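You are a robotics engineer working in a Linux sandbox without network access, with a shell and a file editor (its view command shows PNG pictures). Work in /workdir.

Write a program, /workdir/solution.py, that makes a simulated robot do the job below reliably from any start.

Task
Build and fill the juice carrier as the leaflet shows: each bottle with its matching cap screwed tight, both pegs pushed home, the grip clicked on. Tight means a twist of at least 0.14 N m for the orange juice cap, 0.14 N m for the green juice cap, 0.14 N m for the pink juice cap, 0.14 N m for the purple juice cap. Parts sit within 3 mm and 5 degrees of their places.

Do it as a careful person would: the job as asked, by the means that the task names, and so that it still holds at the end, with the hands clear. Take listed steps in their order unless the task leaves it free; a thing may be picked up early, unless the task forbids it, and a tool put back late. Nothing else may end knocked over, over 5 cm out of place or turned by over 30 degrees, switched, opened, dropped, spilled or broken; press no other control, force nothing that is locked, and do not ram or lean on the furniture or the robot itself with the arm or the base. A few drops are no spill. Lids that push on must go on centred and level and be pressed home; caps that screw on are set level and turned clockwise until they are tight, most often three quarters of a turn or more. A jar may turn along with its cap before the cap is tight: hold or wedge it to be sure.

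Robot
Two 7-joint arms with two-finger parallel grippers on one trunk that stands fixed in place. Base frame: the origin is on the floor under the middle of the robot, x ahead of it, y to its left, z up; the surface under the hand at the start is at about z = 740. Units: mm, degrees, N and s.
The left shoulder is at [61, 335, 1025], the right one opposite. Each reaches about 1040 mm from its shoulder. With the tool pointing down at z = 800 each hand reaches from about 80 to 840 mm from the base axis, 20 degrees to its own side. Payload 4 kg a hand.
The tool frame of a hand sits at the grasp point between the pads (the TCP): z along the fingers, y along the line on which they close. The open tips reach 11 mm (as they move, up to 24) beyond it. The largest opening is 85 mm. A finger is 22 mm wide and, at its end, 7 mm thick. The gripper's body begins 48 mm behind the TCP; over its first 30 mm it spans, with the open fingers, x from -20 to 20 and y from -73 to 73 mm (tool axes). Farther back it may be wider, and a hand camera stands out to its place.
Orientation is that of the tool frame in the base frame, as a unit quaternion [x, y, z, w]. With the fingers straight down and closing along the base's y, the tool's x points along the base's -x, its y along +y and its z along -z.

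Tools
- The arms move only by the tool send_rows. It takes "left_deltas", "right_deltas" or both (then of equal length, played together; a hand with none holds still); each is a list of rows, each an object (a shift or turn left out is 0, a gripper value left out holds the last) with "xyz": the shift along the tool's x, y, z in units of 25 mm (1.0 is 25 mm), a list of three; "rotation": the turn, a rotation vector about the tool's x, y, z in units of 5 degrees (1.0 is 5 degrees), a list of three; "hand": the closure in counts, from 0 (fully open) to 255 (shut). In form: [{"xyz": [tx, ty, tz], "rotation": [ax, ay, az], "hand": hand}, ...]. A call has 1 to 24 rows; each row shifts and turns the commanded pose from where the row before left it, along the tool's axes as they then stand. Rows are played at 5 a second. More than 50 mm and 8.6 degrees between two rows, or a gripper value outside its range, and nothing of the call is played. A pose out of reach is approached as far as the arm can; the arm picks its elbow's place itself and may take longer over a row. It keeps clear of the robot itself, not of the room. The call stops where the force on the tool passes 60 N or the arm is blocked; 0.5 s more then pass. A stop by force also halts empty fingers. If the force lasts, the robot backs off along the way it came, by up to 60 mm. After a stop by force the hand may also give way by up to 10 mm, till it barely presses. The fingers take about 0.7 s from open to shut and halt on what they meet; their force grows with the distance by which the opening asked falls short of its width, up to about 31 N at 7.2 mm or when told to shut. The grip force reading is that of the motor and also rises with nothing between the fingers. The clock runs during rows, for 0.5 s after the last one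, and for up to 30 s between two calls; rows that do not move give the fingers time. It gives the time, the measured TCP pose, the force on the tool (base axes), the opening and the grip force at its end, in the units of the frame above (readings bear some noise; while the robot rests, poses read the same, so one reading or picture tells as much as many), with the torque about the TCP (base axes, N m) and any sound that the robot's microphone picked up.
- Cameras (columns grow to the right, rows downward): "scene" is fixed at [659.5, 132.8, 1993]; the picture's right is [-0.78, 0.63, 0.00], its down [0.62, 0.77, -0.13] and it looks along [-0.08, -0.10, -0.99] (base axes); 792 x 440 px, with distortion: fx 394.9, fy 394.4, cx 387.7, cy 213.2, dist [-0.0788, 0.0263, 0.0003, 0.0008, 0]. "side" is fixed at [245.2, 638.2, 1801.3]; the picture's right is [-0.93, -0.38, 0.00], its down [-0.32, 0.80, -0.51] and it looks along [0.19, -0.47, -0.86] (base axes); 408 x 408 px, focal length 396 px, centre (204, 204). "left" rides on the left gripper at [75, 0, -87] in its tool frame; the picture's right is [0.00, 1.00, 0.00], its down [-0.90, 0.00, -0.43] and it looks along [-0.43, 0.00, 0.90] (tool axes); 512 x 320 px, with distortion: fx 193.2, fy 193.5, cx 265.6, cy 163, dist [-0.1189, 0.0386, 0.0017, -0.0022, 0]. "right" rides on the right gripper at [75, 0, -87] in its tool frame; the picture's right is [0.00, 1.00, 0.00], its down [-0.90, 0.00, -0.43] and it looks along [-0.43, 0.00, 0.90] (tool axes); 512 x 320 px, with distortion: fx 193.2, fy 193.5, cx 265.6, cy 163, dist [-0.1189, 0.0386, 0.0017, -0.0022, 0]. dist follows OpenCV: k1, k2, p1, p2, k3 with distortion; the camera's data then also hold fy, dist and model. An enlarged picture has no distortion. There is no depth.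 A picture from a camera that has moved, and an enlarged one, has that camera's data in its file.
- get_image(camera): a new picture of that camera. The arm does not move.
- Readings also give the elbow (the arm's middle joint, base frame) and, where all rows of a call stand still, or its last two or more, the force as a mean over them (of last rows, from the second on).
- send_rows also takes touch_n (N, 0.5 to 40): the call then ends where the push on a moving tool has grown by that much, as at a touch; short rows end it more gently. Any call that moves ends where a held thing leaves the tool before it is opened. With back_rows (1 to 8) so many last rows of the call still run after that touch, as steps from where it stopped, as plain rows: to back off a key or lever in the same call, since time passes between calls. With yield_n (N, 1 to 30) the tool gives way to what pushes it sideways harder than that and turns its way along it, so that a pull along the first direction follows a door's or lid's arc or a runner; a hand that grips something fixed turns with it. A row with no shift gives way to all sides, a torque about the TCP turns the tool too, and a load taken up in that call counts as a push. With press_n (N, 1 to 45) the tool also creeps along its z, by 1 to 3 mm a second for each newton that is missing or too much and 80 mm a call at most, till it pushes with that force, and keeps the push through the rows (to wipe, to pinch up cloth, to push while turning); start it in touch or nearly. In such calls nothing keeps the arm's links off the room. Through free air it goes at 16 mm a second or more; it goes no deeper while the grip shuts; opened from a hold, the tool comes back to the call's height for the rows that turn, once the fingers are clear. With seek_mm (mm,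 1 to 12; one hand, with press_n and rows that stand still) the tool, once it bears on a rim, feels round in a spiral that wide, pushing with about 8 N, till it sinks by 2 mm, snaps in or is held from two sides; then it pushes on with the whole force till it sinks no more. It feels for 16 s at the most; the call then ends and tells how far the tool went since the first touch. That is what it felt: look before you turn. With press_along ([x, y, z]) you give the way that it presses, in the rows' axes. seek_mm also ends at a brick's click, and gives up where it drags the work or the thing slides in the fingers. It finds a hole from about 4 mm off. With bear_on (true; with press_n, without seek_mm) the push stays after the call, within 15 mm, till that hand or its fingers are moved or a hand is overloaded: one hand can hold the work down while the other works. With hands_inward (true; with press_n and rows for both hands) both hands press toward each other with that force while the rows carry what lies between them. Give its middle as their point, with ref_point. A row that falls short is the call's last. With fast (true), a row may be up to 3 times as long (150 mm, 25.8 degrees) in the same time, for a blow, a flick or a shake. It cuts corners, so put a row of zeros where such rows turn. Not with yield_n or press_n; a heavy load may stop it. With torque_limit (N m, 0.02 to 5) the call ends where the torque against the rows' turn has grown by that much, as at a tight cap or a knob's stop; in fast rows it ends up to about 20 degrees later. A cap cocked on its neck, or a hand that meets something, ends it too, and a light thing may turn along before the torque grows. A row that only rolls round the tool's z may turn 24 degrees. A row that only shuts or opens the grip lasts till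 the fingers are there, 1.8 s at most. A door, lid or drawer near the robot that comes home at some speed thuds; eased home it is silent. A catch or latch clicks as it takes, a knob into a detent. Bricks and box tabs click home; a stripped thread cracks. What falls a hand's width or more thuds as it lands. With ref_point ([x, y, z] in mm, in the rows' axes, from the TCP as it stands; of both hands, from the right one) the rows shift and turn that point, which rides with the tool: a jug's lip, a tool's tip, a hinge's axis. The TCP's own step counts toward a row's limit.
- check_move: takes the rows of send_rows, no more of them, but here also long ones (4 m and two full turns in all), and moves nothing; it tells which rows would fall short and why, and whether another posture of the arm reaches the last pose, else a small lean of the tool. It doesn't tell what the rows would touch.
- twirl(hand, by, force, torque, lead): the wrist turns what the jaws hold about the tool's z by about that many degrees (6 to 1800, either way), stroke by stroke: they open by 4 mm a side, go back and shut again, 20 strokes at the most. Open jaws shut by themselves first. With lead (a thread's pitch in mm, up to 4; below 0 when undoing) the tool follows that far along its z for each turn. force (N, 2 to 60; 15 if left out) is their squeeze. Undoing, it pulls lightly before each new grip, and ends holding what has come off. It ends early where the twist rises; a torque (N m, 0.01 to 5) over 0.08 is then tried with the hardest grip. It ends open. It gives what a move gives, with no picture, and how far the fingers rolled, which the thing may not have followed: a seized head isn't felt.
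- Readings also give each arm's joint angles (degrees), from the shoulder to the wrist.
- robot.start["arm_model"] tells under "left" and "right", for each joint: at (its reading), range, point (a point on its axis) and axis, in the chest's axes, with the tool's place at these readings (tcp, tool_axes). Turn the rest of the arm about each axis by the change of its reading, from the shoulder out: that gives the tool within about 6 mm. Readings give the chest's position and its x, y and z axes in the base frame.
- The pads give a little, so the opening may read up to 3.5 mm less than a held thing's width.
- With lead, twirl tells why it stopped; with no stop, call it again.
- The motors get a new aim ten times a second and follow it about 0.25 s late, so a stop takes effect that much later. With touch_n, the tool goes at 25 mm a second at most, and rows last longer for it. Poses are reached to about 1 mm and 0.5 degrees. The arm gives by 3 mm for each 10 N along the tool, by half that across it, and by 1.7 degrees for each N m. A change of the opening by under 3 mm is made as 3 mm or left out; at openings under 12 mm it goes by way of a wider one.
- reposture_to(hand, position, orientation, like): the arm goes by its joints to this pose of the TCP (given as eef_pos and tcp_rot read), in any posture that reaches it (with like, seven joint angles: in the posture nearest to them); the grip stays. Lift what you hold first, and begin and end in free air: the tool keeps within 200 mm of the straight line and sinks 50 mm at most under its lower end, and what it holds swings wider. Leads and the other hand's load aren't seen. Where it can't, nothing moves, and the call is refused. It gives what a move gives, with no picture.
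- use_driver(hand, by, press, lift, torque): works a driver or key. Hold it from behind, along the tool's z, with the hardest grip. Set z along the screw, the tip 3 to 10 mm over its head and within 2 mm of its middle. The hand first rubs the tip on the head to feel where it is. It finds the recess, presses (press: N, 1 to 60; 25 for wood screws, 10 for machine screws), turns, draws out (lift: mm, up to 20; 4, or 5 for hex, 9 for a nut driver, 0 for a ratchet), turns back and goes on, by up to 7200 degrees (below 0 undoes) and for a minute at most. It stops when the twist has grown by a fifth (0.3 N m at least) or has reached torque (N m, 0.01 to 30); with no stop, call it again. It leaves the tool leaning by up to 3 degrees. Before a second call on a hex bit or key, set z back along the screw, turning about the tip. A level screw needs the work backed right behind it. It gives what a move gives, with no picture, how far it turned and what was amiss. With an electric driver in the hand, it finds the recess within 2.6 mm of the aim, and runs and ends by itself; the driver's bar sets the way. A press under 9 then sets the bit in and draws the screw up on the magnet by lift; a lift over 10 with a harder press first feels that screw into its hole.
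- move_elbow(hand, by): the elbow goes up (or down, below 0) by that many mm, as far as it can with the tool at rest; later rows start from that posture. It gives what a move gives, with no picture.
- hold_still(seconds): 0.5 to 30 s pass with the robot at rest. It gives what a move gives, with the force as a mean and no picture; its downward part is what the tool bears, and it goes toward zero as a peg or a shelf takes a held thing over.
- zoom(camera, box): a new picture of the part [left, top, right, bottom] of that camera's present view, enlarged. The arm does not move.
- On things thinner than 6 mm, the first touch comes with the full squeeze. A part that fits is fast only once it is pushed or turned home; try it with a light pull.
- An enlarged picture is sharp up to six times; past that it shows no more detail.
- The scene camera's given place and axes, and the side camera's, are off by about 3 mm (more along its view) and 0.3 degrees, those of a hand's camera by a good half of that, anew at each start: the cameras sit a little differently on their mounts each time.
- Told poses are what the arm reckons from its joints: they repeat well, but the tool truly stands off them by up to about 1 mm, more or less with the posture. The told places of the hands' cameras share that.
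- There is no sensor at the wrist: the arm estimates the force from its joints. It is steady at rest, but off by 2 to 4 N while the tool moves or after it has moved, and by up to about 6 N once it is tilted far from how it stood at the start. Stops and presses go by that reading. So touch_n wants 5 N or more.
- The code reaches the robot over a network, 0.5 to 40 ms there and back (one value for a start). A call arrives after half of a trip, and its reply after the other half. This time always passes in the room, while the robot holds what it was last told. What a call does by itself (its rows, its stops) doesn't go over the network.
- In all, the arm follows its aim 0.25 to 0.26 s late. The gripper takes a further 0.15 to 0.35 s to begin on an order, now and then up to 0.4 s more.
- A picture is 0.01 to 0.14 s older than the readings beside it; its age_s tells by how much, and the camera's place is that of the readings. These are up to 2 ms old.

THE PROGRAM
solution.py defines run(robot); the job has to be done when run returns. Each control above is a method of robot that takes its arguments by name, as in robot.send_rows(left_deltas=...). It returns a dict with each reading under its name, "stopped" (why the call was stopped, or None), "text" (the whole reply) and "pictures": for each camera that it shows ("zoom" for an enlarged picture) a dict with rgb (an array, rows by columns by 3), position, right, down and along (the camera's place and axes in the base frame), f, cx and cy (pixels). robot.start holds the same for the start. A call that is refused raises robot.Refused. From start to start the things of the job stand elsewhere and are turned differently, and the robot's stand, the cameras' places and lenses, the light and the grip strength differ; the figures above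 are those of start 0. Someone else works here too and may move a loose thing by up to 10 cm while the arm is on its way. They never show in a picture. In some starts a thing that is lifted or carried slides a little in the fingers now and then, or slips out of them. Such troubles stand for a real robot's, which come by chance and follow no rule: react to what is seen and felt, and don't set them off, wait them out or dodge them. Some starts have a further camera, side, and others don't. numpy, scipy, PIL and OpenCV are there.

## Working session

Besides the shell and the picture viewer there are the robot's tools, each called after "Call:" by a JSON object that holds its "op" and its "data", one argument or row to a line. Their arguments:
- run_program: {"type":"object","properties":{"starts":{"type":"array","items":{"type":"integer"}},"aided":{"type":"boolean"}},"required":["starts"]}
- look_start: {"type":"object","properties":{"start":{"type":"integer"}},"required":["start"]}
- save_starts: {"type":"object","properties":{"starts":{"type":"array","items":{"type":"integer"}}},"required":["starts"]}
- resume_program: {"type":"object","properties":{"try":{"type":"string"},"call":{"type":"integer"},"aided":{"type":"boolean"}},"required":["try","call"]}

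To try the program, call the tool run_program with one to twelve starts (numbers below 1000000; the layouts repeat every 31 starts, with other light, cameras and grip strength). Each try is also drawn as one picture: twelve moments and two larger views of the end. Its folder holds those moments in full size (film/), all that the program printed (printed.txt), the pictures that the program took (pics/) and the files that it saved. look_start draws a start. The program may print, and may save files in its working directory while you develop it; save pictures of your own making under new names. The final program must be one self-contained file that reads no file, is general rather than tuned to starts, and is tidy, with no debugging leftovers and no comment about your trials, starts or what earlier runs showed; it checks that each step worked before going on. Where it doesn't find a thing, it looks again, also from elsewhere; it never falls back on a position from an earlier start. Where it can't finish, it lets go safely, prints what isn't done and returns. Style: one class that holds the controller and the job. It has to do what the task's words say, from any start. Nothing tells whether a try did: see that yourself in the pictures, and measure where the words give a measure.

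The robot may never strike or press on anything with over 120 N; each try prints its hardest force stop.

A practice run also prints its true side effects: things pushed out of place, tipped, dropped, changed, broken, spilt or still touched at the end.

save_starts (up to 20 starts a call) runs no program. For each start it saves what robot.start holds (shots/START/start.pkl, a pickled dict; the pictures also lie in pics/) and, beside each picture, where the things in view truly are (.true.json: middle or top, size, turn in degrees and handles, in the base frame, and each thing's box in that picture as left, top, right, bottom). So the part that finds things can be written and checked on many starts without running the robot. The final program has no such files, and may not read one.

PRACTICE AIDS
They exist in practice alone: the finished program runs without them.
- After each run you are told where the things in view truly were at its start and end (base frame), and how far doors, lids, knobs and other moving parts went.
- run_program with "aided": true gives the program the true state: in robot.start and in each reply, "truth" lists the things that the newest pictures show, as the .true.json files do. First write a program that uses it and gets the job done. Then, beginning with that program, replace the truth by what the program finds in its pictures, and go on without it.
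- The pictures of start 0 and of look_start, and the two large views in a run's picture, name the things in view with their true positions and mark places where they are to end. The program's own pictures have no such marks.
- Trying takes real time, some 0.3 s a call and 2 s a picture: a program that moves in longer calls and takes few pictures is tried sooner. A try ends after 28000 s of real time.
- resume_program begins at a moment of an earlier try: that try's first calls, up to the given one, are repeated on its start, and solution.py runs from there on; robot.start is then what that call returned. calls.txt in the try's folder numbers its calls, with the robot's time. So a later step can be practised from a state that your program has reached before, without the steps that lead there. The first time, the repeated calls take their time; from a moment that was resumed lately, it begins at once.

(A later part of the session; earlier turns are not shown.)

View /workdir/tmp/verify0.png

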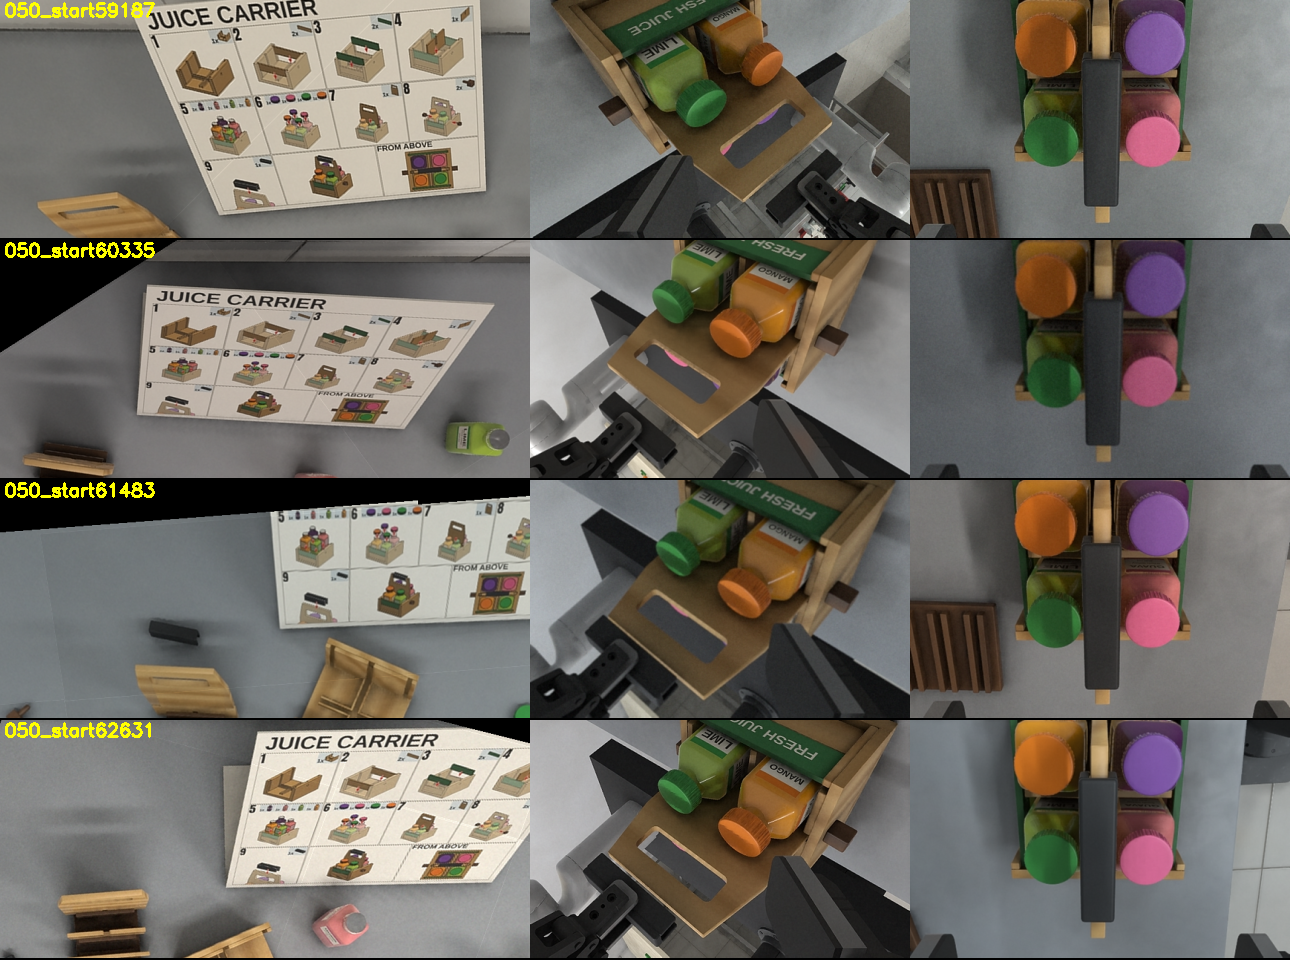

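View /workdir/tmp/verify1.png

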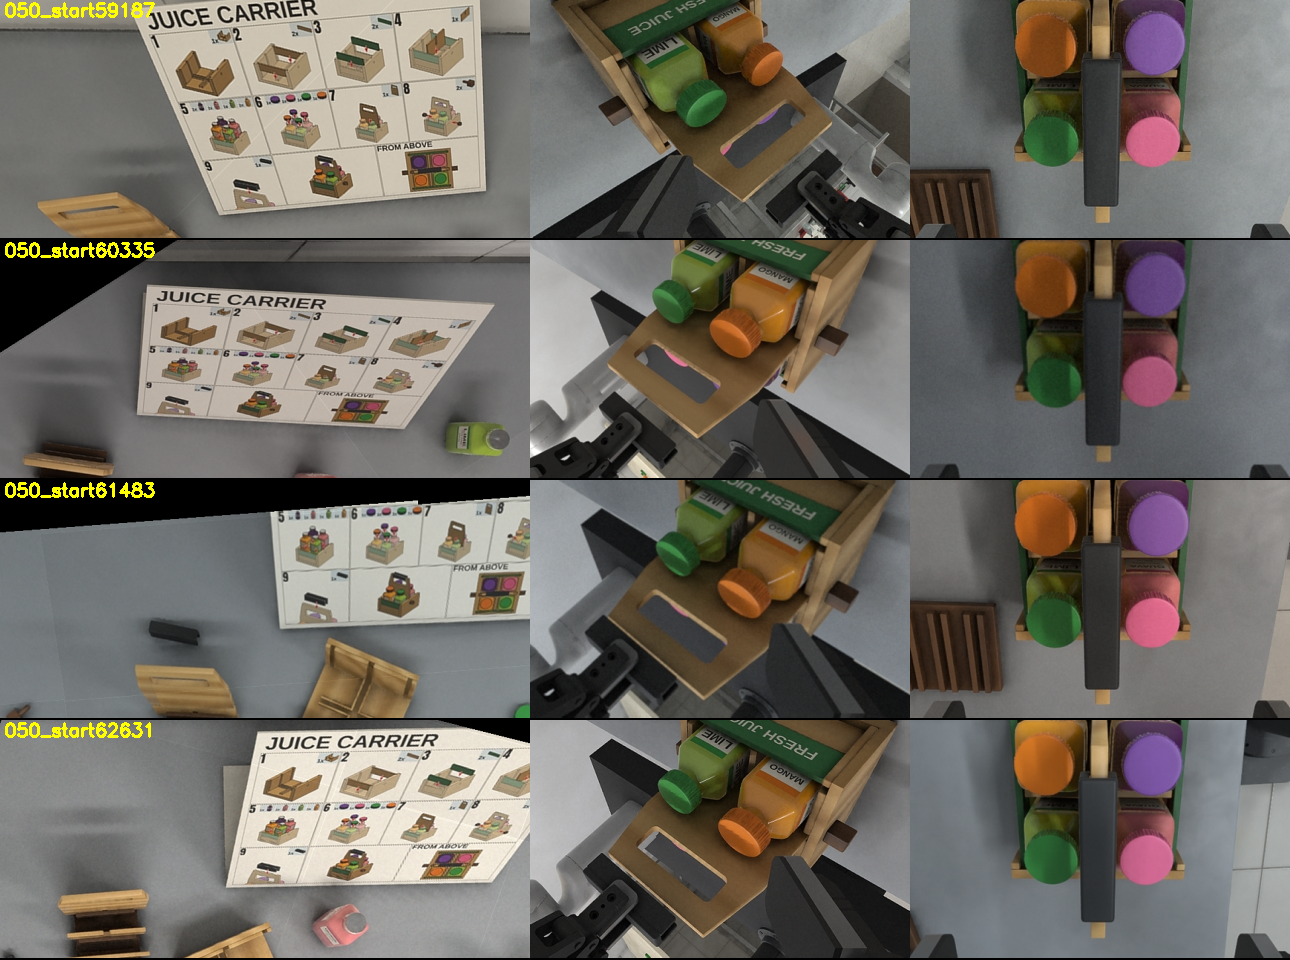

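View /workdir/tmp/verify2.png

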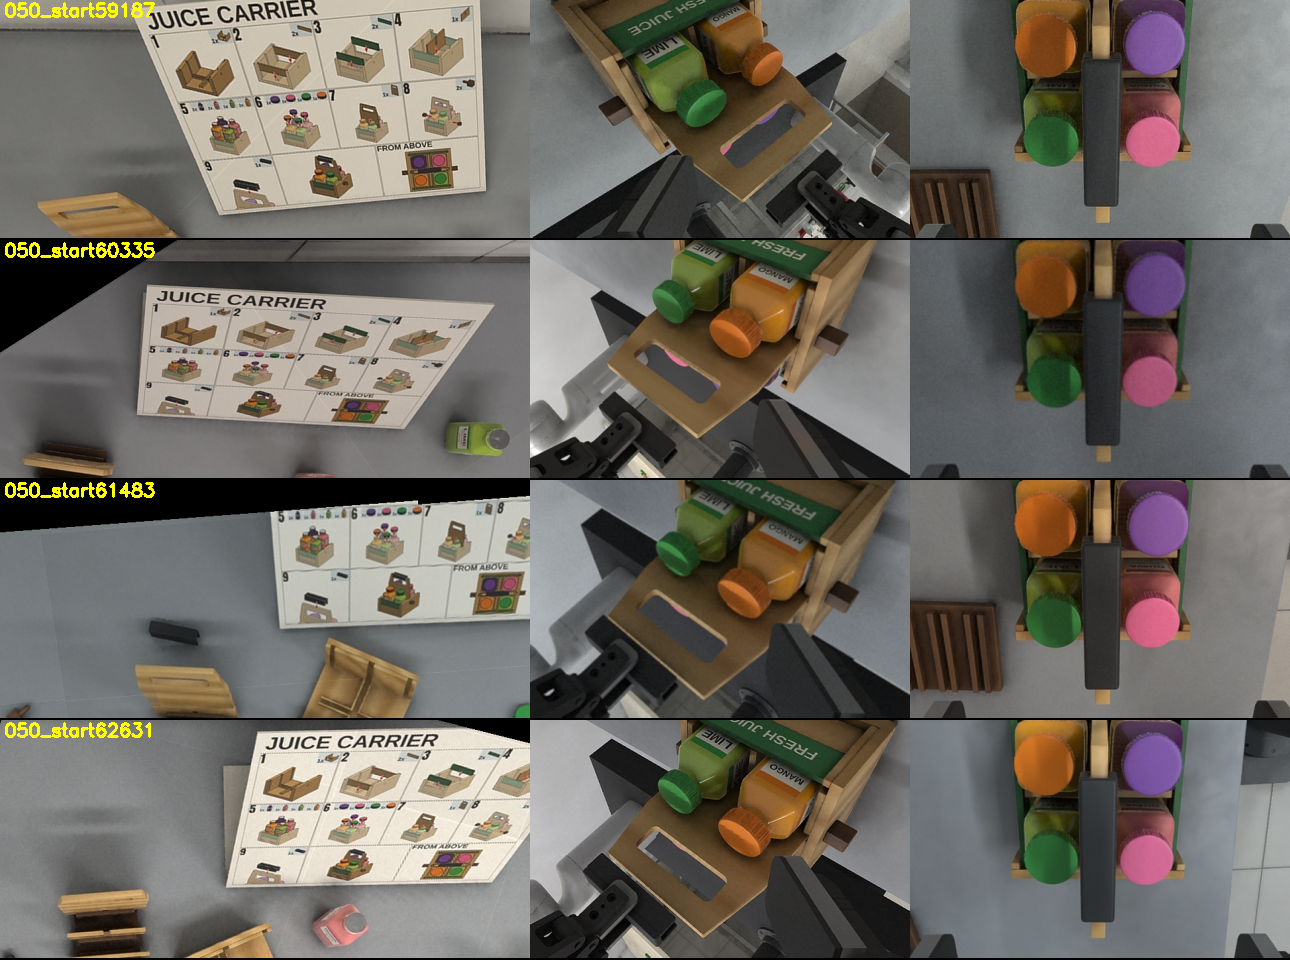

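```bash
cd /workdir && rm -f tmp/verify*.png; R=($(cd runs; ls -d 063_*)); for i in 0 1 2; do python3 verify.py ${R[@]:$((4*i)):4} && mv tmp/verify.png tmp/verify$i.png; done; ls tmp/verify*
```

```text
tmp/verify0.png
tmp/verify1.png
tmp/verify2.png
```

View /workdir/tmp/verify0.png

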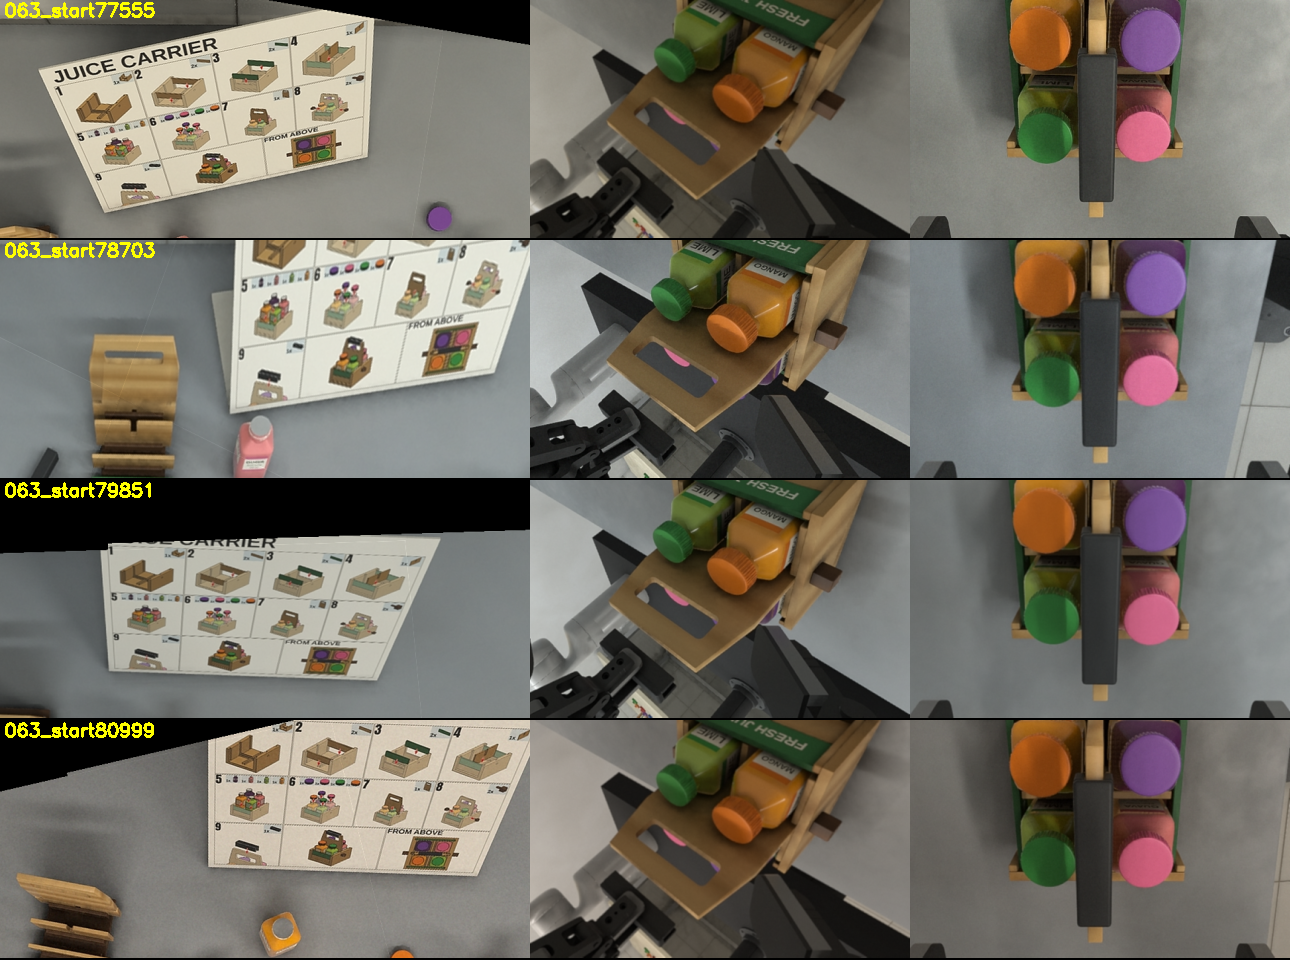

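View /workdir/tmp/verify1.png

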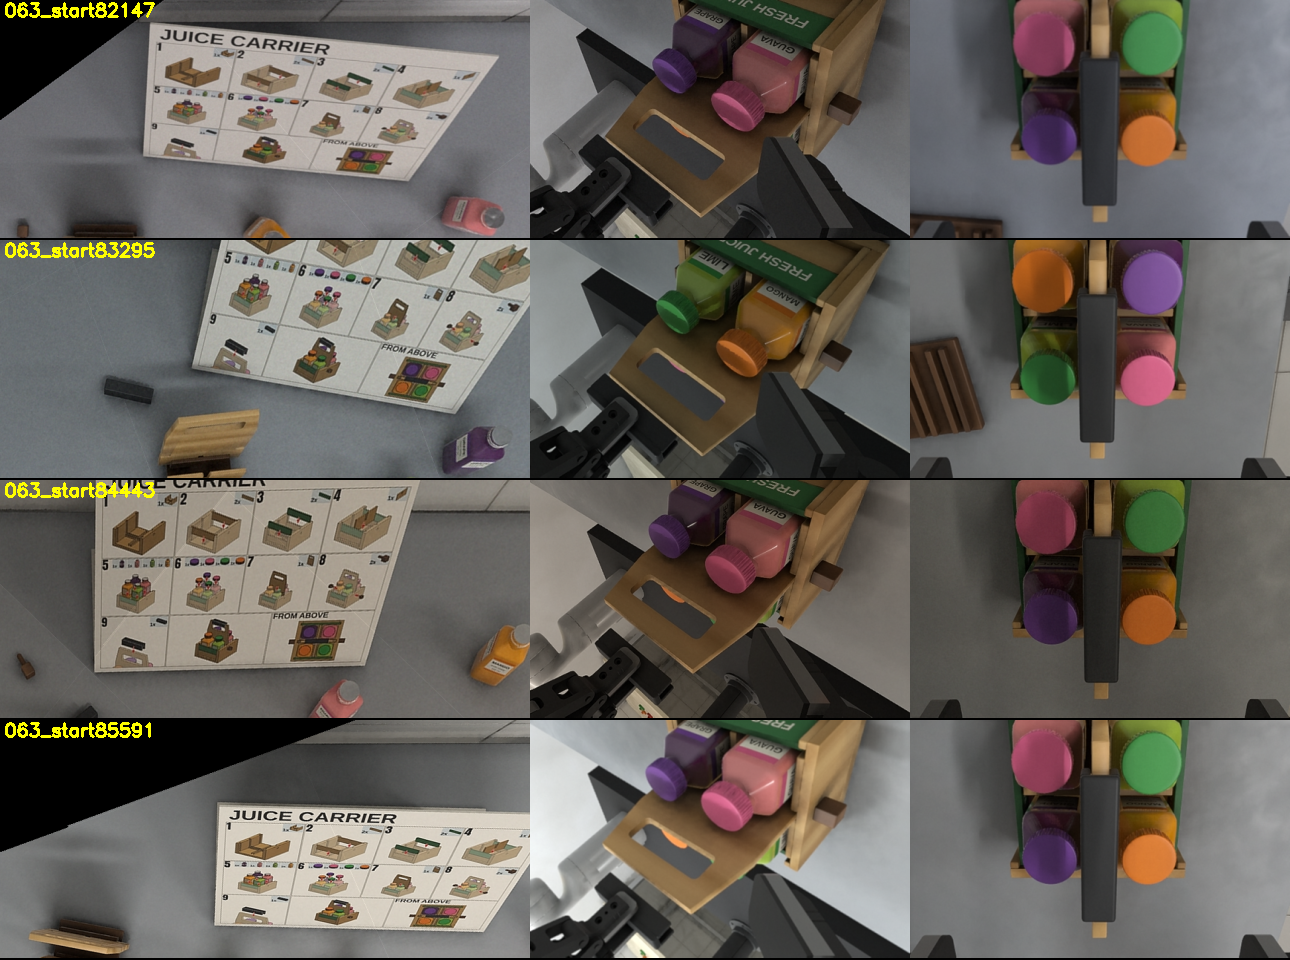

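View /workdir/tmp/verify2.png

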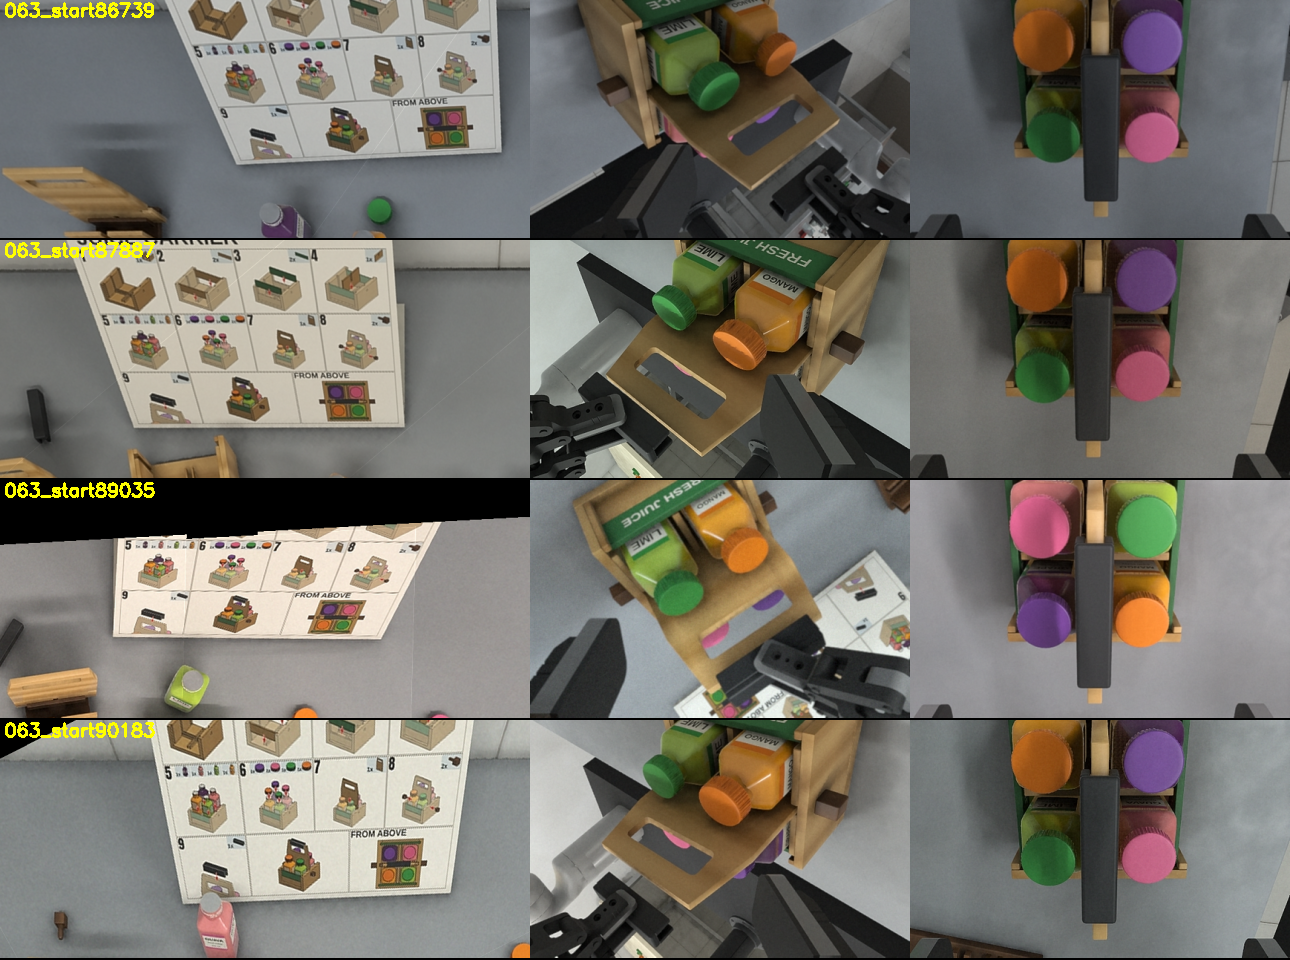

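```bash
cd /workdir; cmp solution.py tmp/solution_run063.py && python3 -c "print([(91331+1148*k,(91331+1148*k)%31) for k in range(19)])"; head -3 runs/063_start90183/calls.txt | cut -c1-220; ls runs/063_start90183/pics/*.png | wc -l; cat sheet.py | head -30
```

```text
[(91331, 5), (92479, 6), (93627, 7), (94775, 8), (95923, 9), (97071, 10), (98219, 11), (99367, 12), (100515, 13), (101663, 14), (102811, 15), (103959, 16), (105107, 17), (106255, 18), (107403, 19), (108551, 20), (109699, 21), (110847, 22), (111995, 23)]
1 5.5 s send_rows
2 8.0 s send_rows
3 13.6 s send_rows
216
import sys,glob,cv2,numpy as np,geo
d=sys.argv[1]; ims=[]
for k in sys.argv[2:]:
    f=glob.glob(f'{d}/f{int(k):03d}_*.jpg')[0]; im=cv2.imread(f)[:,:,::-1]
    im=cv2.resize(im,(768,int(768*im.shape[0]/im.shape[1])),interpolation=cv2.INTER_AREA).copy(); cv2.putText(im,f.split('/')[-1],(5,20),0,0.6,(255,0,255),2); ims.append(im)
geo.save('tmp/a.png',geo.tile(ims,2))
```

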